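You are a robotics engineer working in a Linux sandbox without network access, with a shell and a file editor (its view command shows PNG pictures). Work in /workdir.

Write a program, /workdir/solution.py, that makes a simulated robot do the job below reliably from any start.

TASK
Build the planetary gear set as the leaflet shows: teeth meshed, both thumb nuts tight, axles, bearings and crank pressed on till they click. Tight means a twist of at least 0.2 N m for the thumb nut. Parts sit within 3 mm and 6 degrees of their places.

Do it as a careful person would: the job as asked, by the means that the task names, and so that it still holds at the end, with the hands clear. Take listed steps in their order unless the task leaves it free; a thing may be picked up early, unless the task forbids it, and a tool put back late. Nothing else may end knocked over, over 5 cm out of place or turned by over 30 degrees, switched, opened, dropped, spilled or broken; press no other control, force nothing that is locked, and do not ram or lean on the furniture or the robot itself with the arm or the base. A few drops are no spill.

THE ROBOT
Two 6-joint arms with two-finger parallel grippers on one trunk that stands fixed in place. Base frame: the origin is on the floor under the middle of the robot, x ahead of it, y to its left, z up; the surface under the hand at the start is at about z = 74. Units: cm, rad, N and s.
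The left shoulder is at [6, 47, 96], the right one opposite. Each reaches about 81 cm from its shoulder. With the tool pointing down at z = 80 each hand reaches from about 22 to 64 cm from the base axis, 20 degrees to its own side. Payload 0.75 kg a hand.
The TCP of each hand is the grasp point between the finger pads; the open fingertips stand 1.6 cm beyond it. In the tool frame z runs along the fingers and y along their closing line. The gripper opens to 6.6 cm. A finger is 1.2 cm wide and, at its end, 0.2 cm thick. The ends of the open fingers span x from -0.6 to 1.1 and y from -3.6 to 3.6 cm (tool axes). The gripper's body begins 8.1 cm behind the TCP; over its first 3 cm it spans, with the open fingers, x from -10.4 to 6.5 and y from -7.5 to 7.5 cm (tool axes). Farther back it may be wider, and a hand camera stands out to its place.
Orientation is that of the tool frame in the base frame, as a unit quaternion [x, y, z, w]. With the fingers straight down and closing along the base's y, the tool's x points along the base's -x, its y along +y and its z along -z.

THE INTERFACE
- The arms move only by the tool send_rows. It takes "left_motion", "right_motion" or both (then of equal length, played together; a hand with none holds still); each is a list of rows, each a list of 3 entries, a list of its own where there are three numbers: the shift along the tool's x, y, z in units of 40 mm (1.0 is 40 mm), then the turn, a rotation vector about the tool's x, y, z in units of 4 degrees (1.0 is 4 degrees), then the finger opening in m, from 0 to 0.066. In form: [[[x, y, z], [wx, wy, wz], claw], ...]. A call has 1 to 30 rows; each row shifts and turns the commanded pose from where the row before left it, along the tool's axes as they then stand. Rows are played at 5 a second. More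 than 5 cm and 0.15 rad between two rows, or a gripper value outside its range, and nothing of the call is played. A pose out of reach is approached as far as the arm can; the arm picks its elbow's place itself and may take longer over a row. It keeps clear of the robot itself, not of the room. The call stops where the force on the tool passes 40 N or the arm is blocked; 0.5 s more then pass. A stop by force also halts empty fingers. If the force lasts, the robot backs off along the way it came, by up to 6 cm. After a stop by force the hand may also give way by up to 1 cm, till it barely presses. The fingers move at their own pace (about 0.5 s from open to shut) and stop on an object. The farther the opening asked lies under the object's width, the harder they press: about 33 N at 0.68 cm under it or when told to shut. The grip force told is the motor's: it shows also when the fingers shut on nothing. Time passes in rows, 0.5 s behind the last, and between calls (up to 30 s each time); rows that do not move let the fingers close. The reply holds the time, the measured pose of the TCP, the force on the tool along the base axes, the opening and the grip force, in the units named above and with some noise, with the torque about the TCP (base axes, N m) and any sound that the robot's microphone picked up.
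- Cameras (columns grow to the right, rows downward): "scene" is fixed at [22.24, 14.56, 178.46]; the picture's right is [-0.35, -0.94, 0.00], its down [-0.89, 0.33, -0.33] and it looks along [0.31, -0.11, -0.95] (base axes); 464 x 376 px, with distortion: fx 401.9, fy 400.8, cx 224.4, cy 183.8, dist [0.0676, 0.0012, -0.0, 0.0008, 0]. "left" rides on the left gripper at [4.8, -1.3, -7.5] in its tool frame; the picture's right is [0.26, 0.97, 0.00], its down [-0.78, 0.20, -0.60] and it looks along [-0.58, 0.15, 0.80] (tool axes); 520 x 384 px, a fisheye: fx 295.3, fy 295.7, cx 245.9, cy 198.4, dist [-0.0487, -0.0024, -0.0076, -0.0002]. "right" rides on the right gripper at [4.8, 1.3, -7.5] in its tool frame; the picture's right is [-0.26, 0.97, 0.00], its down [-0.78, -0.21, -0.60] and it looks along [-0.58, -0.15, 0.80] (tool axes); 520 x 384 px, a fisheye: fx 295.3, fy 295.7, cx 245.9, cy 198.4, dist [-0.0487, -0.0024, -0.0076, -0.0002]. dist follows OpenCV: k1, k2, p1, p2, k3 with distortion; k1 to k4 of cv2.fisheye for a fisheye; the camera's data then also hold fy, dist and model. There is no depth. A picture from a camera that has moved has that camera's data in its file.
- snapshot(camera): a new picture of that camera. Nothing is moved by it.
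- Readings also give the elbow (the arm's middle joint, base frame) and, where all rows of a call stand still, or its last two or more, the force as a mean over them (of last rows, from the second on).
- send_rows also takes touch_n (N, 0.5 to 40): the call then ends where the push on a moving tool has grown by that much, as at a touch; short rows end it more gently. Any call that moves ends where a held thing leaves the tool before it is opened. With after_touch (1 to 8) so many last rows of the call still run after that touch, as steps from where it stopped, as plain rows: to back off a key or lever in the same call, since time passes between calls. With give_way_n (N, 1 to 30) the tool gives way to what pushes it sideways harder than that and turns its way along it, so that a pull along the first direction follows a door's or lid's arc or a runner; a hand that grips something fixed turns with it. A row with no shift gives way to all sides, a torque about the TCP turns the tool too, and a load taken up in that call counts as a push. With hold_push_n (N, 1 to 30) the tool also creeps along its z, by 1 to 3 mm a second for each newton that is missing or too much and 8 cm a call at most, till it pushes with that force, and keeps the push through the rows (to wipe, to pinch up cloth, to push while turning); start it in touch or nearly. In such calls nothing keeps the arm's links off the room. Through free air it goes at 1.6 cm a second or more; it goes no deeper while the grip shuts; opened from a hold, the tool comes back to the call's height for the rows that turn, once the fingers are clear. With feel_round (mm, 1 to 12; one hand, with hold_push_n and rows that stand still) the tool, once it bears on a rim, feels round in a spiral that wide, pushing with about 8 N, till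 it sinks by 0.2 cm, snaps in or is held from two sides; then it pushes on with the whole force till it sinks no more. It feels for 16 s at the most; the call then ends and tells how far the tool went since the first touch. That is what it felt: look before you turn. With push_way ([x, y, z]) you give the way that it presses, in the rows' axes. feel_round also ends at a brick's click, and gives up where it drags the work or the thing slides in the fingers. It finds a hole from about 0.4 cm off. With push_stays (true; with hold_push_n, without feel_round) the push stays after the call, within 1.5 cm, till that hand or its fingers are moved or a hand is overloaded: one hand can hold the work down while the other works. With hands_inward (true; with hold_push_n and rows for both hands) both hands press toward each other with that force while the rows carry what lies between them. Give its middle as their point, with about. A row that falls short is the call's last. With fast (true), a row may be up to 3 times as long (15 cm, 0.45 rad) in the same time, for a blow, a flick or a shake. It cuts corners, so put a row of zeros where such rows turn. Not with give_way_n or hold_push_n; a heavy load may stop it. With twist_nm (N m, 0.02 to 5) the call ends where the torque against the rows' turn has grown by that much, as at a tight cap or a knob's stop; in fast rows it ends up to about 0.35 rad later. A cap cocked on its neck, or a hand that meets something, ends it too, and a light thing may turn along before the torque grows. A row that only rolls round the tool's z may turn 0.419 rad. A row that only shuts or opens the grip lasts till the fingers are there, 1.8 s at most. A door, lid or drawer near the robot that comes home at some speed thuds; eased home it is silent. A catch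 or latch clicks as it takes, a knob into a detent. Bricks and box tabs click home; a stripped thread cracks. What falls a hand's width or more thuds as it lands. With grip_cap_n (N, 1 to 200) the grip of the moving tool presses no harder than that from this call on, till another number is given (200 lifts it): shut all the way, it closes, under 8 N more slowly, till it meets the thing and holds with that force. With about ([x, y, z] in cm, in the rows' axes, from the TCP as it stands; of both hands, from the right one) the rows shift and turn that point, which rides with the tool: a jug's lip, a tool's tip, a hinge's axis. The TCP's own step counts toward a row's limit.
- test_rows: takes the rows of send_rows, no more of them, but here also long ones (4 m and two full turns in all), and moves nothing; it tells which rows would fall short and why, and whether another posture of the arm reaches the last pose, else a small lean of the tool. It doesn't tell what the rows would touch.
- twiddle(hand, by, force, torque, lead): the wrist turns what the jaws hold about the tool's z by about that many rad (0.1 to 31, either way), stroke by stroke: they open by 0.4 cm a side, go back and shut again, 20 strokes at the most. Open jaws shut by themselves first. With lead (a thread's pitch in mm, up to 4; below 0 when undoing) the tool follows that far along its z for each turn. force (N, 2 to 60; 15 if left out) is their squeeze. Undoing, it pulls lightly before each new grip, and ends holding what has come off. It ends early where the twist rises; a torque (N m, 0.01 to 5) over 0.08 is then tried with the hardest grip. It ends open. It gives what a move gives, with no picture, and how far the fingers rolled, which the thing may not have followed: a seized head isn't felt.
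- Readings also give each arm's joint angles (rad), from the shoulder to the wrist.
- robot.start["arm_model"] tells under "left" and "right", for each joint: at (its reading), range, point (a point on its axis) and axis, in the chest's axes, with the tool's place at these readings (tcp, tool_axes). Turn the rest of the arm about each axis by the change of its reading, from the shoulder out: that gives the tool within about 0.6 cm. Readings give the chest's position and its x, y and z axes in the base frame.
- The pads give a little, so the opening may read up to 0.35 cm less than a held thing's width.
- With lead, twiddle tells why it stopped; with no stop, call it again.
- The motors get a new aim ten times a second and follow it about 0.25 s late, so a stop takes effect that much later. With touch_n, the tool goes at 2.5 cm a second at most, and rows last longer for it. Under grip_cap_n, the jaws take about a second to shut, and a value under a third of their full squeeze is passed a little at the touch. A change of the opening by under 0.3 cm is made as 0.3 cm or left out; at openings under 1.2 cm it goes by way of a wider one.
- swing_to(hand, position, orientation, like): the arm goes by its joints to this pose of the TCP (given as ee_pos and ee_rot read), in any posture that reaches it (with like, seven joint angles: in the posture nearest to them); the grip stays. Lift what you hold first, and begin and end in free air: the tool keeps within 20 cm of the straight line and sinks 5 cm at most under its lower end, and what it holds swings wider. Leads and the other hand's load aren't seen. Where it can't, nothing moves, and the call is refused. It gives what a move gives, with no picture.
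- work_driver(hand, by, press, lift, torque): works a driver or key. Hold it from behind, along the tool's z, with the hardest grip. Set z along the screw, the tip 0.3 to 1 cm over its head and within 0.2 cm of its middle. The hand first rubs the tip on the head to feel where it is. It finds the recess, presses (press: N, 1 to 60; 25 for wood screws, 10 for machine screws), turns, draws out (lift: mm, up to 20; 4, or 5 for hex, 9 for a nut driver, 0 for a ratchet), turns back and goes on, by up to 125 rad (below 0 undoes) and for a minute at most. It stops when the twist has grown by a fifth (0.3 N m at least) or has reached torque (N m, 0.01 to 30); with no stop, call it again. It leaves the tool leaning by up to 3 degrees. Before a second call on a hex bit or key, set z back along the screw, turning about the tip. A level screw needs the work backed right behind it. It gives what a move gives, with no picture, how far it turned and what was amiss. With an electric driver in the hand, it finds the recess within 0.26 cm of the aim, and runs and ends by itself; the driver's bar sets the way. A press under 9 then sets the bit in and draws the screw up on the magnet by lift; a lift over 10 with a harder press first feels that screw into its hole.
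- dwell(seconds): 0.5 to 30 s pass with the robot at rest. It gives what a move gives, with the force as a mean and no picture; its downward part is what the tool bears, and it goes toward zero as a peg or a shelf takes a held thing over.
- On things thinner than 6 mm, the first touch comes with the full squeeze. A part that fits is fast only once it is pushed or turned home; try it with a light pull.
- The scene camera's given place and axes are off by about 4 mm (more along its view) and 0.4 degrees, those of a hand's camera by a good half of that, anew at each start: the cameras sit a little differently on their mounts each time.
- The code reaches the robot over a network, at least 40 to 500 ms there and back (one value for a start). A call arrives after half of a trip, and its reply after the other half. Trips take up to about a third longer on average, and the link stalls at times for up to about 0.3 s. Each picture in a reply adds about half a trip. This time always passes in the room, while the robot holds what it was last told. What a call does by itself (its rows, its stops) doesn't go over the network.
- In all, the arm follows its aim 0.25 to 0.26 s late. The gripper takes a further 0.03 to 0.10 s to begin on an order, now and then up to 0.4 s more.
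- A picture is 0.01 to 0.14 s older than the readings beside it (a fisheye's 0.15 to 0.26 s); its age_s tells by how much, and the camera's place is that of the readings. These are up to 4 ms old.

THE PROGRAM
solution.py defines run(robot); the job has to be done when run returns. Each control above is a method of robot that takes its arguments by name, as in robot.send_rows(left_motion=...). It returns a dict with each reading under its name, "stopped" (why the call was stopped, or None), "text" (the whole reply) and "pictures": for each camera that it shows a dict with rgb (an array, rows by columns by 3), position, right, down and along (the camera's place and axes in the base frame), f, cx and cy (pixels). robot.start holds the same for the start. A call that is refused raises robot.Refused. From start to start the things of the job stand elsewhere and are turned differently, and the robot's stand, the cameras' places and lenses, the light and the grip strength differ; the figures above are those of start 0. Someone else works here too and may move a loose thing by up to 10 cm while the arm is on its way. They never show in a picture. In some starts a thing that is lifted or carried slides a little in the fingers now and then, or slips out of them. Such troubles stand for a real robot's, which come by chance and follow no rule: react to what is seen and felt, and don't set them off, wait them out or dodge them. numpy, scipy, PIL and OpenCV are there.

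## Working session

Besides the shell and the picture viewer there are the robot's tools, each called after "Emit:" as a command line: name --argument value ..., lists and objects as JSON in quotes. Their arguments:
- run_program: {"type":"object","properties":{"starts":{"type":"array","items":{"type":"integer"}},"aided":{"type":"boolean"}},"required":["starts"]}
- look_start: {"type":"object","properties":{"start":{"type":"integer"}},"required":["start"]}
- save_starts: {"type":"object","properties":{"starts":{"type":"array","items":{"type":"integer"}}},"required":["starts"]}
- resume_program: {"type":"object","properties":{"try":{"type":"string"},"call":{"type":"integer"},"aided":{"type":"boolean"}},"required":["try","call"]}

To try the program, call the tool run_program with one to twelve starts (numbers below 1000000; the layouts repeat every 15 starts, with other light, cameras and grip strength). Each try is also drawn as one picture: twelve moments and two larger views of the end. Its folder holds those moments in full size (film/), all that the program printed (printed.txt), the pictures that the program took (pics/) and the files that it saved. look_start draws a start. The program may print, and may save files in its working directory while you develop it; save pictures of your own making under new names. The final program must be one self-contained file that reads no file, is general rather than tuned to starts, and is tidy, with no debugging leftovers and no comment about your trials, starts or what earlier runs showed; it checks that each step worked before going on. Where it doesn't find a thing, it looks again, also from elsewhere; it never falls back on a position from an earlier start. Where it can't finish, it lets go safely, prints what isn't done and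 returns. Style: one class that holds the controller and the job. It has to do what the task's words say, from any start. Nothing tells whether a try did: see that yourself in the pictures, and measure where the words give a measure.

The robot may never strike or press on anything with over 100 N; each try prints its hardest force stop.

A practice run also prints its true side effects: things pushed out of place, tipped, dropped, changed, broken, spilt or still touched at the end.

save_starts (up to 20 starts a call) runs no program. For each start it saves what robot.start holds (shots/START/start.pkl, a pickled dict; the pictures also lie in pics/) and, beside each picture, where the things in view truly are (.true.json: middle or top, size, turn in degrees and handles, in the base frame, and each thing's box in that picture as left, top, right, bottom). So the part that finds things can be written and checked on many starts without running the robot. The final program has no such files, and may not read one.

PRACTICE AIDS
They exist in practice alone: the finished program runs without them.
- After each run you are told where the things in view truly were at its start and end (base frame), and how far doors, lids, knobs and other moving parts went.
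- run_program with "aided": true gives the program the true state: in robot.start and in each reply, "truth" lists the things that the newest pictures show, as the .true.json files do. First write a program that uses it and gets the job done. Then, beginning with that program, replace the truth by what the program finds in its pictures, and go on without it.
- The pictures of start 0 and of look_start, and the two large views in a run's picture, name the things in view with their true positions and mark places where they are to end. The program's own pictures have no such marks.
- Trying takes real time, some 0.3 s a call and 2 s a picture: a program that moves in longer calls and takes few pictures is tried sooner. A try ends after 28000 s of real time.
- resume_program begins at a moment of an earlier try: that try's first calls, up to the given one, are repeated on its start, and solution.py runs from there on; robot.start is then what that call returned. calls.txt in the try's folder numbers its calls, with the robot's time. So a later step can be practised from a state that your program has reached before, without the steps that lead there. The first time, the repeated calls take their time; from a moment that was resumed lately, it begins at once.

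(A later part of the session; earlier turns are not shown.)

```bash
cd /workdir; cat src/a_head.py src/b_shapes.py
```

```text
"""Builds the planetary gear set of the leaflet with two soft arms and their cameras.

Lengths are in cm, poses are 4 x 4 matrices in the base frame unless a name says otherwise.
"""
from types import SimpleNamespace

import cv2
import numpy as np
from scipy.linalg import block_diag
from scipy.optimize import least_squares
from scipy.spatial.transform import Rotation

TABLE = 74.0
# The corners of the area in which parts are looked for.
BENCH = np.array([[33.0, -66.0], [75.0, 56.0]])
UP = np.array([0.0, 0.0, 1.0])
SHOULDER = {"left": np.array([6.0, 47.0, 96.0]), "right": np.array([6.0, -47.0, 96.0])}
MIRROR = {"left": -1, "right": 1}
JOINT_LOW = np.array([-3.05, -1.81, 0.04, -3.05, -1.83, -3.05])
JOINT_HIGH = np.array([3.05, 1.22, 3.10, 3.05, 2.19, 3.05])
# Half the range of commands over which friction keeps each joint still (rad).
DEAD_BAND = np.array([2.3, 14.0, 7.5, 3.5, 4.0, 4.0]) * 1e-3
# The joints' stiffness (N m per rad), and those that make fine moves: waist, shoulder, wrist and roll.
STIFFNESS = np.array([370.0, 370.0, 370.0, 130.0, 130.0, 130.0])
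FINE_JOINTS = [0, 1, 4, 5]
# The middle of the fingers' ends in the tool frame, and their widest opening.
TIPS = np.array([0.3, 0.0, 1.7])
OPEN = 6.6
EXACT = 1e-4
# The fingertips travel at this height, above all that stands on the table.
SAFE = 87.0
# How far from its shoulder a hand works well with its fingers straight down.
UPRIGHT_REACH = 56.8


# ---------------------------------------------------------------- geometry

def rot_z(angle):
    c, s = np.cos(angle), np.sin(angle)
    return np.array([[c, -s, 0.0], [s, c, 0.0], [0.0, 0.0, 1.0]])


def rot_y(angle):
    c, s = np.cos(angle), np.sin(angle)
    return np.array([[c, 0.0, s], [0.0, 1.0, 0.0], [-s, 0.0, c]])


def turn(vector):
    return Rotation.from_rotvec(vector).as_matrix()


def turn_vector(matrix):
    return Rotation.from_matrix(matrix).as_rotvec()


def pose(place, axes=None):
    out = np.eye(4)
    out[:3, 3] = place
    if axes is not None:
        out[:3, :3] = axes
    return out


def upright(x, y, z=TABLE, yaw=0.0):
    return pose([x, y, z], rot_z(yaw))


def inverse(frame):
    return pose(-frame[:3, 3] @ frame[:3, :3], frame[:3, :3].T)


def apply(frame, points):
    return np.asarray(points) @ frame[:3, :3].T + frame[:3, 3]


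def shifted(frame, by):
    return pose(frame[:3, 3] + by, frame[:3, :3])


def raised(frame, height):
    return shifted(frame, height * UP)


def difference(goal, frame):
    """The shift and the turn, along the base's axes, that take frame to goal."""
    return np.r_[goal[:3, 3] - frame[:3, 3], turn_vector(goal[:3, :3] @ frame[:3, :3].T)]


def moved(frame, step):
    return pose(frame[:3, 3] + step[:3], turn(step[3:]) @ frame[:3, :3])


def bridged(start, end):
    """The poses from one to another, in steps that a row may take."""
    step = difference(end, start)
    only_rolls = np.allclose(start[:3, 2:], end[:3, 2:], rtol=0, atol=1e-9)
    count = int(max(np.linalg.norm(step[:3]) / 4.8, np.linalg.norm(step[3:]) / (0.41 if only_rolls else 0.145))) + 1
    return [moved(start, step * (k + 1) / count) for k in range(count)]


def yaw_of(frame):
    return np.arctan2(frame[1, 0] - frame[0, 1], frame[0, 0] + frame[1, 1])


def lean_of(frame):
    """The angle between a frame's z and the vertical, in degrees."""
    return np.degrees(np.arccos(np.clip(frame[2, 2], -1, 1)))


def wrap(angle, period=2 * np.pi):
    return (angle + period / 2) % period - period / 2


def heading(angle):
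    return np.array([np.cos(angle), np.sin(angle), 0.0])


def apart(a, b):
    """The level distance of two places."""
    return np.linalg.norm(np.asarray(a)[..., :2] - np.asarray(b)[..., :2], axis=-1)


def hand_pose(tips, azimuth, tilt=0.0):
    """The tool with its fingertips at a place, facing the azimuth and pointing ahead by the tilt."""
    axes = rot_z(azimuth) @ rot_y(np.pi - tilt)
    return pose(np.asarray(tips) - axes @ TIPS, axes)


def bearing(hand, place):
    x, y = np.asarray(place)[:2] - SHOULDER[hand][:2]
    return np.arctan2(y, x)


def arm_pose(hand, joints):
    m = MIRROR[hand]
    waist = rot_z(m * joints[0])
    forearm = waist @ rot_y(joints[1] + joints[2])
    wrist = SHOULDER[hand] + waist @ rot_y(joints[1]) @ [5.955, 0.0, 30.0] + 30.0 * forearm[:, 2]
    axes = forearm @ rot_z(m * joints[3]) @ rot_y(joints[4]) @ rot_z(m * joints[5])
    return pose(wrist + 19.98 * axes[:, 2], axes)


def arm_joints(hand, tool):
    """The joints that reach a pose with elbow up and wrist bent down, or None."""
    m = MIRROR[hand]
    wrist = tool[:3, 3] - 19.98 * tool[:3, 2] - SHOULDER[hand]
    upper, crook = np.hypot(5.955, 30.0), np.arctan2(5.955, 30.0)
    cosine = (wrist @ wrist - upper ** 2 - 30.0 ** 2) / (2 * upper * 30.0)
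    if abs(cosine) > 1:
        return None
    elbow, waist = np.arccos(cosine), np.arctan2(wrist[1], wrist[0])
    pitch = (np.arctan2(np.hypot(wrist[0], wrist[1]), wrist[2])
             - np.arctan2(30.0 * np.sin(elbow), upper + 30.0 * cosine))
    rest = (rot_z(waist) @ rot_y(pitch + elbow)).T @ tool[:3, :3]
    return np.array([m * waist, pitch - crook, elbow + crook, m * np.arctan2(rest[1, 2], rest[0, 2]),
                     np.arccos(np.clip(rest[2, 2], -1, 1)), m * np.arctan2(rest[2, 1], -rest[2, 0])])


def strain_of(joints):
    """Nothing for a posture well away from the joints' ends and from straight ones; endless for one too near."""
    if joints is None:
        return np.inf
    slack = min(joints[2] - 0.5, joints[4] - 0.2, 1.7 - abs(joints[3]),
                np.min(joints - JOINT_LOW) - 0.05, np.min(JOINT_HIGH - joints + [0, 0.15, 0, 0, 0, 0]) - 0.2)
    return np.inf if slack < 0 or joints[1] > JOINT_HIGH[1] - 0.06 else 6 * max(0.28 - slack, 0)


# ---------------------------------------------------------------- the parts

def circle(radius, x=0.0, y=0.0, count=36):
    angle = np.arange(count) * 2 * np.pi / count
    return np.c_[x + radius * np.cos(angle), y + radius * np.sin(angle)]


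def polygon(corners, spacing):
    corners = np.asarray(corners, float)
    sides = zip(corners, np.roll(corners, -1, axis=0))
    return np.vstack([np.linspace(a, b, max(1, round(np.linalg.norm(b - a) / spacing)), endpoint=False)
                      for a, b in sides])


def rectangle(half_x, half_y, spacing):
    return polygon([[half_x, half_y], [-half_x, half_y], [-half_x, -half_y], [half_x, -half_y]], spacing)


def toothed(count, flank, spacing):
    """A gear's outline with a tooth on the x axis; flank lists (radius, half width) from root to tip."""
    flank = np.asarray(flank, float)
    tooth = np.vstack([flank * [1, -1], flank[::-1]])
    return polygon(np.vstack([tooth @ rot_z(2 * np.pi * k / count)[:2, :2].T for k in range(count)]), spacing)


def shape(colour, solids, marks=()):
    """A part as the cameras see it, standing on z = 0.

    Solids are prisms (outlines, bottom, top) of one colour. Marks are level outlines
    (points, height, colour) with that colour on their left.
    """
    return {"colour": colour, "solids": solids, "marks": list(marks),
            "radius": max(np.linalg.norm(lines[0], axis=1).max() for lines, _, _ in solids),
            "height": max(top for _, _, top in solids)}


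PLATE_TOP = 1.8
POST_TOP = 7.8
SHAFT_TOP = 8.7
# The foot of the crank's peg in the crank's frame.
PEG = np.array([1.8, 0.0, 1.6])
# How far the plate may seem to have moved between two looks (a covariance).
PLATE_DOUBT = np.diag(np.square([0.3, 0.3, 0.15, 0.01, 0.01, 0.02]))
PLATE_CORNERS = np.array([[9.8, 7.2], [-9.8, 7.2], [-9.8, -7.2], [9.8, -7.2]])
# The plate follows a post that is pulled as a trailer of this length does.
TRAIL = 24.0
POSTS = np.array([[8.0, 0.0, 0.0], [-8.0, 0.0, 0.0]])
AXLES = np.array([[3.6, 0.0, 0.0], [-3.6, 0.0, 0.0], [0.0, 3.6, 0.0], [0.0, -3.6, 0.0]])
# The parts that are told by their colour, the large ones first; axles and bearings are found by their rack.
KIT = {"plate": 1, "ring": 1, "bridge": 1, "sun": 1, "crank": 1, "planet": 4, "knob": 1, "collar": 1, "nut": 2,
       "sleeve": 2}
# The parts that are put aside when they come nearer than CLEAR to the plate's way.
SMALL = ("crank", "knob", "collar", "nut", "sleeve")
CLEAR = 1.6
# Where the parts stand in their rack, whose x runs along the row of axles.
RACK = {"axle": [[x, 0.0, 0.2] for x in (6.3, 2.1, -2.1, -6.3)], "sun": [[-4.8, -4.6, 0.8]],
        "bearing": [[1.2, -4.6, 2.2], [6.2, -4.6, 2.2]]}
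# How far above its foot each part is taken, and its width there.
GRIPS = {"bearing": (0.4, 2.2), "axle": (1.9, 0.8), "ring": (0.5, 1.3), "planet": (1.7, 1.8), "sun": (2.25, 1.8),
         "sleeve": (1.9, 1.8), "bridge": (0.35, 3.2), "nut": (0.3, 2.75), "collar": (0.45, 1.55),
         "crank": (0.55, 5.25), "knob": (1.7, 1.5), "post": (3.3, 0.8)}
TOOTH_PITCH = {"ring": np.pi / 18, "planet": np.pi / 6, "sun": np.pi / 6, "nut": np.pi / 5}
# The parts that keep some play on the plate, so that they can't tell where it is.
PLAYING = ("ring", "planet", "sun", "nut", "knob")
# The room that a part takes up, as rounded blocks: x, y, half length, half width, rounding, top.
BULKS = {"plate": [(0, 0, 9.8, 7.2, 0, PLATE_TOP), (8, 0, 0, 0, 0.4, POST_TOP), (-8, 0, 0, 0, 0.4, POST_TOP)],
         "bridge": [(0, 0, 9.4, 1.6, 0, 1.0)], "rack": [(0, -2.3, 8.5, 4.5, 0, 1.2)],
         "axle": [(0, 0, 0, 0, 0.65, 1.45), (0, 0, 0, 0, 0.4, 4.2)],
         "planet": [(0, 0, 0, 0, 2.0, 1.1), (0, 0, 0, 0, 0.9, 2.6)],
         "sun": [(0, 0, 0, 0, 2.0, 1.9), (0, 0, 0, 0, 0.9, 2.9), (0, 0, 0, 0, 0.4, 7.4)]}
PINION = toothed(12, [[1.44, .21], [1.8, .14], [2.0, .04]], 0.16)
SEAL = [(circle(0.94), 0.7, "dark"), (circle(0.6, count=20)[::-1], 0.7, "dark")]
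SHAPES = {
    "plate": shape("grey", [([rectangle(9.8, 7.2, 0.45)], 0.4, PLATE_TOP)]),
    "post": shape("any", [([circle(0.4, count=16)], PLATE_TOP, POST_TOP - 0.1)]),
    "shaft": shape("any", [([circle(0.4, count=16)], 2.9, 7.3)]),
    "bearing": shape(None, [([circle(1.1)], 0, 0.7)], SEAL),
    "axle": shape(None, [([circle(0.4, count=16)], 0, 4.2), ([circle(0.65, count=24)], 1.2, 1.32)],
                  [(circle(0.65, count=24), 1.32, "steel"), (circle(0.39, count=16), 4.12, "steel")]),
    "ring": shape("blue", [([circle(6.6, count=120), toothed(36, [[5.72, .27], [5.2, .03]], 0.3)[::-1]], 0, 1.4)]),
    "planet": shape("yellow", [([PINION], 0, 1.1), ([circle(0.89)], 1.1, 2.6)],
                    [(circle(0.42, count=20), 2.6, "dark")]),
    "sun": shape("red", [([PINION], 1.0, 1.9), ([circle(0.9)], 1.9, 2.9)]),
    "sleeve": shape("white", [([circle(0.9)], 0.08, 3.36)], [(circle(0.44, count=20), 3.36, "dark")]),
    "bridge": shape("orange", [([rectangle(9.4, 1.6, 0.4)], 0, 1.0)],
                    [(circle(0.445, x, 0, 14), 1.0, "dark") for x, _, _ in POSTS]),
    "nut": shape("dark", [([circle(np.tile([1.41, 1.36, 1.32, 1.32, 1.36], 10), count=50)], 0.5, 1.4)],
                 [(circle(0.63, count=20)[::-1], 1.35, "dark")]),
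    "collar": shape("green", [([circle(0.78)], 0, 1.05)], [(circle(0.42, count=20), 1.05, "dark")]),
    "crank": shape("green", [([circle(2.61, count=60)], 0.3, 1.6)]),
    "knob": shape("purple", [([circle(0.7)], 0.05, 1.3), ([circle(0.77)], 1.3, 2.55), ([circle(0.6)], 2.55, 2.8)]),
}


def new_part(kind, frame):
    return SimpleNamespace(kind=kind, frame=frame, built=False, lost=False)


def blocks_of(part):
    rows = BULKS.get(part.kind) or [(0, 0, 0, 0, SHAPES[part.kind]["radius"], SHAPES[part.kind]["height"])]
    return [(inverse(part.frame @ upright(x, y, top)), [half_x, half_y], rounding)
            for x, y, half_x, half_y, rounding, top in rows]


def clearance(points, parts):
    """How far points stay from the table and from parts; a gap above them counts fourfold."""
    least = 4 * (points[:, 2].min() - TABLE)
    for part in parts:
        for to_top, half, rounding in blocks_of(part):
            local = apply(to_top, points)
            beside = np.linalg.norm(np.maximum(np.abs(local[:, :2]) - half, 0), axis=1) - rounding
            least = min(least, np.maximum(beside, 4 * local[:, 2]).min())
    return least


def room(kind, frame, parts):
    """How far a part's outline at a frame stays from those of other parts."""
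    line = SHAPES[kind]["solids"][0][0][0]
    points = apply(frame, np.c_[np.vstack([line, 0.5 * line, [[0, 0]]]), np.zeros(2 * len(line) + 1)])
    return min([99.0] + [np.linalg.norm(np.maximum(np.abs(apply(to_top, points)[:, :2]) - half, 0), axis=1).min()
                         - rounding for part in parts for to_top, half, rounding in blocks_of(part)[:1]])


def outline_on_table(part):
    """Points round the room that a part takes up, and how far it reaches beyond them."""
    to_top, half, rounding = blocks_of(part)[0]
    line = rectangle(*half, 2.0) if any(half) else np.zeros((1, 2))
    return apply(inverse(to_top), np.c_[line, np.zeros(len(line))])[:, :2], rounding


def plate_points(states, points):
    """Where points of the plate are at each of its states (x, y, yaw), all as complex numbers."""
    return (states[..., :1] + 1j * states[..., 1:2]) + np.exp(1j * states[..., 2:]) * (points[:, 0] + 1j * points[:, 1])


def plate_gap(states, part):
    """How far the plate stays from a part, over the states along the second last axis."""
    points, rounding = outline_on_table(part)
    local = (points @ [1, 1j] - (states[..., :1] + 1j * states[..., 1:2])) * np.exp(-1j * states[..., 2:])
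    beyond = np.abs([local.real, local.imag]).T - PLATE_CORNERS[0]
    return (np.linalg.norm(np.maximum(beyond, 0), axis=-1) + np.minimum(beyond.max(axis=-1), 0)).T.min(axis=(-1, -2)) - rounding


def pulled(states, side, goal):
    """The plate's states on its way while the post on one side (1 or -1) is pulled straight to a goal."""
    arm = side * POSTS[0, 0]
    yaw = states[:, 2]
    post = states[:, 0] + 1j * states[:, 1] + arm * np.exp(1j * yaw)
    step, way = (goal - post) / 6, []
    for _ in range(6):
        post, yaw = post + step, yaw + side * (step * np.exp(-1j * yaw)).imag / TRAIL
        middle = post - arm * np.exp(1j * yaw)
        way.append(np.c_[middle.real, middle.imag, yaw])
    return np.stack(way, axis=1)


def holds_of(kind, off_middle=False):
    """The ways to hold an upright part, as its pose in the tool frame, the steepest first."""
    spots = [(0, 0)]
    if kind == "ring":
        spots = [(0, 5.9), (0, -5.9)]
    elif kind == "nut":
        spots = [(-TIPS[0], 0)]
    elif kind == "bridge" and off_middle:
        spots = [(x, 0) for x in (0, 3, -3)]
    return [inverse(hand_pose([x, y, GRIPS[kind][0] + 0.3 * np.sin(tilt)], 0, tilt))
            for tilt in np.radians(np.arange(0, 41, 4)) for x, y in spots]


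def yaws_of(kind):
    """The turns about its axis that leave a part the same to the fingers."""
    return [0, np.pi] if kind == "bridge" else np.radians(np.arange(0, 360, 10))


def finger_sections(opening, side):
    """The corners of one finger's cross-sections from its end to its root, in the tool frame."""
    sections = [(0.0, -0.2, 0.82, 0.1), (2.5, -1.1, 1.3, 1.35), (5.0, -2.1, 2.0, 2.55), (5.8, -2.4, 2.85, 2.85),
                (6.6, -2.7, 3.1, 3.0), (7.5, -2.6, 2.6, 3.0), (9.3, -2.1, 2.1, 3.0)]
    return np.array([[[x, side * (opening / 2 + y), 1.6 - depth]
                      for x, y in ((back, .1 * depth), (front, .1 * depth), (front, outer), (back, outer))]
                     for depth, back, front, outer in sections])


def hand_points(hand, opening):
    """Points all over the fingers, the gripper's body and its camera, in the tool frame."""
    points = []
    for side in (1, -1):
        sections = finger_sections(opening, side)
        rings = np.concatenate([np.linspace(sections, np.roll(sections, 1, axis=1), 4, endpoint=False)[k]
                                for k in range(4)], axis=1)
        points.append(np.linspace(rings[:-1], rings[1:], 3, endpoint=False).reshape(-1, 3))
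    points.append([[x, y, -7.8] for x in (-2.5, 0, 2.5) for y in np.arange(-7.5, 7.6, 1.5)])
    points.append([[x, 1.3 * MIRROR[hand] + y, z] for x, z in ((4, -8), (5, -7.4), (6.4, -8.6)) for y in (-1, 0, 1)])
    points.append([[x, y, -10.5] for x in (-5, -8, -10.5) for y in (-2.5, 0, 2.5)])
    return np.vstack(points)


def finger_outline(hand):
    """Points and tangents on the edges of the open fingers' ends, in the tool frame."""
    points, tangents = [], []
    for side in (1, -1):
        near = side == MIRROR[hand]
        back, front = np.array([-0.2, -0.008, 1.616]), np.array([0.82, -0.008, 1.616])
        edges = [([1.18, 1.09, -0.384], front + [0, 0.136 * near, 0], 12), (front, back, 7),
                 (back, [-1.275, 0.294, -1.384], 14)]
        for start, end, count in edges:
            line = (np.linspace(start, end, count + 4)[2:-2] + [0, OPEN / 2, 0]) * [1, side, 1]
            points.append(line)
            tangents.append(np.tile(side * (line[1] - line[0]), (count, 1)))
    return np.vstack(points), np.vstack(tangents)
```

```bash
cd /workdir; cat src/c_vision.py
```

```text
# ---------------------------------------------------------------- seeing

# How much a pixel looks like each colour, from the logarithms of its green and blue shares
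# and of its brightness, all counted from the wood of the table.
COLOURS = {
    "steel": lambda g, b, light: 1.6 * np.clip(b, -0.1, 0.5),
    "grey": lambda g, b, light: np.clip(1.2 * b - light, -0.3, 0.9),
    "dark": lambda g, b, light: -light,
    "white": lambda g, b, light: 2.0 * (light + (2 * b - g) / 3),
    "yellow": lambda g, b, light: 1.5 * np.clip(g - b - 1.5 * np.abs(g), -0.25, 0.6),
    "orange": lambda g, b, light: 0.7 * np.clip(-b - 2 * np.abs(g + 0.43), -0.7, 0.9),
    "red": lambda g, b, light: np.clip(-g - 0.1, 0, 0.9),
    "blue": lambda g, b, light: np.clip(b - 0.3, 0, 1.0),
    "green": lambda g, b, light: np.clip(g - 0.05, 0, 0.8),
    "purple": lambda g, b, light: 1.5 * np.clip(np.minimum(b + 0.1, b - 2 * g), 0, 0.6),
}
# The least strength at which a pixel counts as a vivid colour, or else as a neutral one.
VIVID = {"yellow": 0.3, "orange": 0.2, "red": 0.25, "blue": 0.45, "green": 0.3, "purple": 0.42}
NEUTRAL = {"steel": 0.25, "grey": 0.45, "dark": 0.6, "white": 0.4}


def camera_pose(picture):
    axes = np.array([picture["right"], picture["down"], picture["along"]], float).T
    return pose(picture["position"], Rotation.from_matrix(axes).as_matrix())


def project(view, points):
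    """The pixels of points that are given in the camera's frame."""
    x, y, z = np.moveaxis(points, -1, 0)
    k = view["dist"]
    if view["model"] == "fisheye":
        off = np.hypot(x, y) + 1e-12
        angle = np.minimum(np.arctan2(off, z), 1.3)
        a2 = angle ** 2
        scale = angle * (1 + a2 * (k[0] + a2 * (k[1] + a2 * (k[2] + a2 * k[3])))) / off
        x, y = x * scale, y * scale
    else:
        x, y = x / z, y / z
        r2 = x * x + y * y
        scale = 1 + r2 * (k[0] + r2 * (k[1] + r2 * k[4]))
        x, y = (x * scale + 2 * k[2] * x * y + k[3] * (r2 + 2 * x * x),
                y * scale + k[2] * (r2 + 2 * y * y) + 2 * k[3] * x * y)
    return np.stack([view["f"] * x + view["cx"], view["fy"] * y + view["cy"]], axis=-1)


def pixels_of(view, points):
    return project(view, apply(inverse(view["eye"]), points))


def on_level(view, pixels, height):
    """Where the rays through pixels meet the level of that height."""
    lens = np.array([[view["f"], 0, view["cx"]], [0, view["fy"], view["cy"]], [0, 0, 1]])
    undistort = cv2.fisheye.undistortPoints if view["model"] == "fisheye" else cv2.undistortPoints
    flat = undistort(np.asarray(pixels, float).reshape(-1, 1, 2), lens, np.asarray(view["dist"], float))[:, 0]
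    rays = np.c_[flat, np.ones(len(flat))] @ view["eye"][:3, :3].T
    origin = view["eye"][:3, 3]
    return origin + rays * ((height - origin[2]) / np.minimum(rays[:, 2], -1e-3))[:, None]


def sample(image, pixels, outside=None):
    grid = pixels.reshape(len(pixels), -1, 2).astype(np.float32)
    border = cv2.BORDER_REPLICATE if outside is None else cv2.BORDER_CONSTANT
    values = cv2.remap(image, grid, None, cv2.INTER_LINEAR, borderMode=border, borderValue=outside or 0)
    return values.reshape(pixels.shape[:-1] + image.shape[2:])


def make_view(picture, eye):
    """A picture made ready for measuring, taken from the pose eye."""
    view = {key: picture[key] for key in ("f", "fy", "cx", "cy", "dist", "model")}
    smooth = cv2.GaussianBlur(np.asarray(picture["rgb"], np.float32), (0, 0), 0.7)
    rows, columns = np.indices(smooth.shape[:2])
    blind = np.hypot(columns - view["cx"], rows - view["cy"]) > 0.94 * view["f"]
    view.update(eye=eye, rgb=smooth, wood=np.zeros(3), maps={}, blind=blind.astype(np.uint8) * 255)
    return view


def wood_colour(view):
    """The logarithm of the table's colour in a view, or None where too little of it shows."""
    grid = np.stack(np.meshgrid(np.arange(42.0, 74), np.arange(-55.0, 55), [TABLE]), axis=-1).reshape(-1, 3)
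    pixels = pixels_of(view, grid)
    colours = sample(view["rgb"], pixels)[sample(view["blind"], pixels, 255) == 0]
    colours = colours[(colours[:, 0] > 1.25 * colours[:, 2]) & (colours[:, 0] > 70) & (colours[:, 0] < 250)]
    return np.log(np.median(colours, axis=0) + 12) if len(colours) > 60 else None


def shares(view):
    if "shares" not in view["maps"]:
        red, green, blue = np.moveaxis((np.log(view["rgb"] + 12) - view["wood"]).astype(np.float32), -1, 0)
        view["maps"]["shares"] = green - red, blue - red, (red + green + blue) / 3
    return view["maps"]["shares"]


def colour_map(view, colour):
    if colour not in view["maps"]:
        view["maps"][colour] = COLOURS[colour](*shares(view))
    return view["maps"][colour]


def fill(mask, outlines, value=255):
    cv2.fillPoly(mask, [np.round(np.clip(line, -3000, 3000) * 16).astype(np.int32) for line in outlines],
                 float(value), shift=4)


def slices(view, form, frame):
    """Level cuts through a shape, close enough to cover it in a view: their heights and outlines in pixels."""
    seen = inverse(view["eye"]) @ frame
    for lines, bottom, top in form["solids"]:
        low, high = ([project(view, apply(seen, np.c_[line, np.full(len(line), z)])) for line in lines]
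                     for z in (bottom, top))
        for share in np.linspace(0, 1, int(min(np.abs(high[0] - low[0]).max() / 1.5, 80)) + 2):
            yield frame[2, 3] + bottom + share * (top - bottom), [a + share * (b - a) for a, b in zip(low, high)]


def paint(view, form, frame, mask=None):
    """Marks the pixels that a shape covers."""
    mask = np.zeros_like(view["blind"]) if mask is None else mask
    for _, outlines in slices(view, form, frame):
        fill(mask, outlines)
    return mask


def skyline(view, forms):
    """For each pixel, the height at which its ray first meets one of the (shape, frame) pairs."""
    heights = np.zeros(view["blind"].shape, np.float32)
    for height, outlines in sorted((cut for form in forms for cut in slices(view, *form)), key=lambda cut: cut[0]):
        fill(heights, outlines, height)
    return heights


def paint_fingers(view, mount, opening):
    """Marks the pixels that the fingers of a camera's own hand cover."""
    mask = np.zeros_like(view["blind"])
    for side in (1, -1):
        sections = finger_sections(opening, side)
        pixels = project(view, apply(inverse(mount), np.linspace(sections, np.roll(sections, 1, axis=1), 4)))
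        for k in range(len(sections) - 1):
            fill(mask, [cv2.convexHull(pixels[:, k:k + 2].reshape(-1, 2).astype(np.float32))[:, 0]])
    return mask


def edge_pixels(view, seen, points, tangents):
    """The pixels of edge points, and the directions there from the edges' left to their right."""
    pixels = project(view, apply(seen, points))
    along = project(view, apply(seen, points + 0.01 * tangents)) - pixels
    along /= np.linalg.norm(along, axis=1, keepdims=True) + 1e-12
    return pixels, np.c_[-along[:, 1], along[:, 0]]


def outline(view, part, frame):
    """The points, tangents and colours of the edges that a part shows to a view."""
    seen = inverse(view["eye"]) @ frame
    eye = inverse(seen)[:3, 3]
    pieces = []

    def level(line, heights):
        along = np.roll(line, -1, axis=0) - np.roll(line, 1, axis=0)
        along /= np.linalg.norm(along, axis=1, keepdims=True)
        return np.c_[line, np.broadcast_to(heights, len(line))], np.c_[along, np.zeros(len(line))]

    for lines, bottom, top in part["solids"] if part["colour"] else ():
        for line in lines:
            points, along = level(line, top)
            facing = ((eye - points) * np.cross(along, UP)).sum(axis=1)
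            points[facing > 0, 2] = bottom
            pieces.append((points, along))
            heights = np.arange(bottom + 0.12, top - 0.05, 0.16)
            for k in np.flatnonzero((facing > 0) != (np.roll(facing, 1) > 0)) if len(line) <= 60 else ():
                corner = line[k] if abs(facing[k]) < abs(facing[k - 1]) else line[k - 1]
                pieces.append((np.c_[np.tile(corner, (len(heights), 1)), heights],
                               np.tile(-UP if facing[k] > 0 else UP, (len(heights), 1))))
    edges = []
    if pieces:
        points, tangents = (np.vstack(column) for column in zip(*pieces))
        pixels, normals = edge_pixels(view, seen, points, tangents)
        covered = paint(view, part, frame)
        keep = (sample(covered, pixels + 2.2 * normals) < 60) & (sample(covered, pixels - 1.2 * normals) > 190)
        edges.append((points[keep], tangents[keep], np.full(keep.sum(), part["colour"], object)))
    for line, height, colour in part["marks"]:
        edges.append((*level(line, height), np.full(len(line), colour, object)))
    return tuple(np.concatenate(column) for column in zip(*edges))


def contrast(view, colours, inner, outer):
    out = np.zeros(inner.shape[:-1], np.float32)
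    for colour in set(colours):
        mine = colours == colour
        if colour == "any":
            ratio = (sample(view["rgb"], inner[mine]) + 12) / (sample(view["rgb"], outer[mine]) + 12)
            out[mine] = 0.5 * np.minimum(np.linalg.norm(np.log(ratio), axis=-1), 0.45)
        else:
            out[mine] = sample(colour_map(view, colour), inner[mine]) - sample(colour_map(view, colour), outer[mine])
    return out


def find_edges(view, colours, pixels, normals, reach):
    """How far along each normal the best edge lies, and whether there is one."""
    steps = np.arange(-reach, reach + 0.01, 0.5)
    line = pixels[:, None] + steps[:, None] * normals[:, None]
    drop = contrast(view, colours, line - normals[:, None], line + normals[:, None])
    best = np.argmax(np.minimum(drop, 0.25 + 0.3 * drop) * (1 - 0.3 * (steps / reach) ** 2), axis=1)
    across = steps[best, None] + np.arange(-2.5, 2.51, 0.5)
    profile = sample(view["rgb"], pixels[:, None] + across[..., None] * normals[:, None])
    change = profile[:, :1] - profile[:, -1:]
    inside = ((profile - profile[:, -1:]) * change).sum(axis=2) / ((change ** 2).sum(axis=2) + 1e-6)
    offsets = steps[best] + 0.5 * np.clip(inside[:, 1:-1], 0, 1).sum(axis=1) - 2.25
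    return offsets, drop[np.arange(len(best)), best] > 0.09


def best_shift(view, colours, pixels, normals, reach):
    """The shift in the picture that lays an outline best onto edges."""
    steps = np.linspace(-reach, reach, 2 * int(reach / 1.5) + 1)
    shifts = np.stack(np.meshgrid(steps, steps), axis=-1).reshape(-1, 2)
    grid = pixels[:, None] + shifts
    drop = contrast(view, colours, grid - 1.5 * normals[:, None], grid + 1.5 * normals[:, None])
    score = np.clip(drop, -0.1, 0.4).sum(axis=0) * (1 - 0.15 * (shifts ** 2).sum(axis=1) / reach ** 2)
    return shifts[np.argmax(score)]


def fit_edges(view, edges_at, guess, doubt, search=0, blind=None):
    """Moves a frame until its edges lie on those of the picture.

    doubt is the covariance of the guess along and about the base's axes, search how many pixels it
    may be off. The edges of one colour may all seem a little wider or narrower than they are.
    Gives the frame, the share of the edge points in sight that were found, their number, and the
    doubt that is left.
    """
    blind = view["blind"] if blind is None else view["blind"] | blind
    blind = cv2.dilate(blind, np.ones((5, 5), np.uint8))
    to_eye, frame = inverse(view["eye"]), guess
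    for stage, reach in enumerate(([search] if search else []) + [5, 3, 2, 2]):
        points, tangents, colours = edges_at(frame)
        pixels, normals = edge_pixels(view, to_eye @ frame, points, tangents) if len(points) else (points, points)
        shown = sample(blind, pixels, 255) == 0 if len(points) else np.zeros(0, bool)
        if shown.sum() < 8:
            return guess, 0.0, 0, doubt
        points, colours, pixels, normals = points[shown], colours[shown], pixels[shown], normals[shown]
        if search and stage == 0:
            goals, found = pixels + best_shift(view, colours, pixels, normals, search), np.ones(len(points), bool)
        else:
            offsets, found = find_edges(view, colours, pixels, normals, reach)
            goals = pixels + offsets[:, None] * normals
        trust = found / (0.25 ** 2 * max(1.0, found.sum() / 20))
        groups = (colours[:, None] == np.array(sorted(set(colours)), object)).astype(float)
        widths = np.zeros(groups.shape[1])
        prior = block_diag(np.linalg.inv(doubt), np.eye(len(widths)) / 0.4 ** 2)
        for _ in range(4):
            world = apply(frame, points)
            pixels = project(view, apply(to_eye, world))
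            miss = ((goals - pixels) * normals).sum(axis=1) - groups @ widths
            slope = np.stack([((project(view, apply(to_eye, world + 1e-3 * axis)) - pixels) * normals).sum(axis=1)
                              for axis in np.eye(3)], axis=1) / 1e-3
            slope = np.c_[slope, np.cross(world - frame[:3, 3], slope), groups]
            weight = trust / (1 + (miss / (0.35 * reach if reach > 2 else 0.7)) ** 2) ** 2
            left = np.linalg.inv(slope.T @ (slope * weight[:, None]) + prior)
            step = left @ (slope.T @ (weight * miss) + prior @ np.r_[difference(guess, frame), -widths])
            frame, widths = moved(frame, step[:6]), widths + step[6:]
    good = found & (np.abs(miss) < 0.9)
    return frame, good.mean(), int(good.sum()), left[:6, :6]


def fit_part(view, part, guess, spread, search=0, blind=None):
    return fit_edges(view, lambda frame: outline(view, part, frame), guess, np.diag(np.square(spread)), search, blind)


def joint_outline(view, forms, cover, origin):
    """The edges that several (shape, frame) pairs show past all that may cover them, in the frame origin."""
    heights, edges = skyline(view, forms + cover), []
    for form, frame in forms:
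        points, tangents, colours = outline(view, form, frame)
        if len(points):
            pixels, normals = edge_pixels(view, inverse(view["eye"]) @ frame, points, tangents)
            before = np.maximum(*(sample(heights, pixels + off * normals) for off in (2.2, 4.0)))
            shown = before < apply(frame, points)[:, 2] + 0.2
            local = inverse(origin) @ frame
            edges.append((apply(local, points[shown]), tangents[shown] @ local[:3, :3].T, colours[shown]))
    return tuple(np.concatenate(column) for column in zip(*edges))




def peg_turn(view, crank):
    """How far the peg is turned from the x of a crank's frame, and how clearly its dark side shows there."""
    eye = apply(inverse(crank), view["eye"][:3, 3])
    turns, scores = np.radians(np.arange(0, 360, 0.5)), []
    for angle in turns:
        foot = rot_z(angle) @ PEG
        facing = np.arctan2(eye[1] - foot[1], eye[0] - foot[0])
        side = [foot + 0.27 * heading(facing + off) + z * UP for off in np.linspace(-1, 1, 5) for z in (0.1, 0.2, 0.3)]
        disc = [foot + 0.44 * heading(facing + off) for off in np.linspace(-1.9, 1.9, 15)]
        light = sample(shares(view)[2], pixels_of(view, apply(crank, [side, disc]))).mean(axis=1)
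        scores.append(light[1] - light[0])
    return turns[np.argmax(scores)], max(scores)


def blobs(view, colour):
    """The patches of a colour, each cut off at half its own strength, as lists of pixels."""
    strength, barred = colour_map(view, colour), view["blind"] > 0
    if colour in NEUTRAL:
        barred |= np.any([colour_map(view, other) > least for other, least in VIVID.items()], axis=0)
    if colour == "white":
        strength = strength - cv2.medianBlur(np.clip(strength * 100, 0, 255).astype(np.uint8), 61) / 100
    lit = (strength > {**VIVID, **NEUTRAL}[colour]) & ~barred
    count, labels, boxes, _ = cv2.connectedComponentsWithStats(lit.astype(np.uint8))
    for label, (left, top, width, height, area) in enumerate(boxes):
        if label and area >= 6:
            box = np.s_[top:top + height, left:left + width]
            inside = np.where(labels[box] == label, strength[box], 0)
            strong = inside > 0.5 * np.percentile(inside[inside > 0], 85)
            count, pieces = cv2.connectedComponents(strong.astype(np.uint8))
            for piece in np.flatnonzero(np.bincount(pieces[strong]) >= 6):
                yield np.argwhere(pieces == piece)[:, ::-1] + [left, top]


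def match(view, form, frame, pixels):
    """Shifts a shape onto a blob; gives its frame and the share of their pixels that both have."""
    level = frame[2, 3] + form["height"] / 2
    for last in (False, False, True):
        covered = paint(view, form, frame) & ~view["blind"]
        if not covered.any():
            return frame, 0.0
        if not last:
            seen, drawn = on_level(view, [pixels.mean(axis=0), cv2.findNonZero(covered).mean(axis=(0, 1))], level)
            frame = shifted(frame, seen - drawn)
    both = np.count_nonzero(covered[pixels[:, 1], pixels[:, 0]])
    return frame, both / (len(pixels) + np.count_nonzero(covered) - both)


def sightings(view, kind, height=TABLE):
    """The (frame, likeness) pairs of all that looks like an upright part with its foot at a height."""
    form, found = SHAPES[kind], []
    for pixels in blobs(view, form["colour"]):
        spots = on_level(view, pixels[::len(pixels) // 400 + 1], height + form["height"] / 2)[:, :2]
        spread, axes = np.linalg.eigh(np.cov(spots.T))
        x, y = spots.mean(axis=0)
        size = np.sqrt(max(spread[1], 0)) / max(form["radius"], form["height"] / 3)
        if BENCH[0, 0] < x < BENCH[1, 0] and BENCH[0, 1] < y < BENCH[1, 1] and 0.15 < size < 2.0:
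            yaw = wrap(np.arctan2(axes[1, 1], axes[0, 1]) + np.pi / 2, np.pi) - np.pi / 2
            found.append(match(view, form, upright(x, y, height, yaw), pixels))
    return sorted(found, key=lambda pair: -pair[1])


def rack_frame(view, sun):
    """The rack's frame, from the sun gear in it and the turn at which steel shows in its other places, or None."""
    steel = [[[x, y, z + share * SHAPES[kind]["height"]] for share in (0.35, 0.55, 0.75, 0.95)]
             for kind in ("axle", "bearing") for x, y, z in RACK[kind]]
    frames = [upright(*sun[:2, 3], TABLE, yaw) @ pose(-np.array(RACK["sun"][0]) * [1, 1, 0])
              for yaw in np.radians(np.arange(360))]
    strength = cv2.GaussianBlur(np.where(view["blind"] == 0, colour_map(view, "steel"), 0), (0, 0), 1.5)
    scores = sample(strength, pixels_of(view, np.array([apply(frame, steel) for frame in frames])), 0.0)
    scores = np.clip(scores, 0, 0.3).mean(axis=2)
    best = np.argmax(scores.sum(axis=1))
    return frames[best] if np.count_nonzero(scores[best] > 0.12) >= 4 else None


def table_front(view):
    """The least x up to which a view shows the table's wood."""
    xs = np.arange(BENCH[0, 0] + 15, BENCH[0, 0] - 2, -0.25)
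    pixels = pixels_of(view, np.stack(np.meshgrid(xs, np.arange(-40.0, 30), [TABLE], indexing="ij"), axis=-1)[:, :, 0])
    green, blue, light = (sample(share, pixels) for share in shares(view))
    wood = (np.abs(green) < 0.08) & (np.abs(blue) < 0.16) & (light > -0.4) & (sample(view["blind"], pixels, 255) == 0)
    counts = wood.sum(axis=1)
    ended = np.flatnonzero((counts[4:] < 0.5 * counts[:-4]) | (counts[4:] < 8))
    return xs[3 + ended[0]] if len(ended) else xs[0]
```

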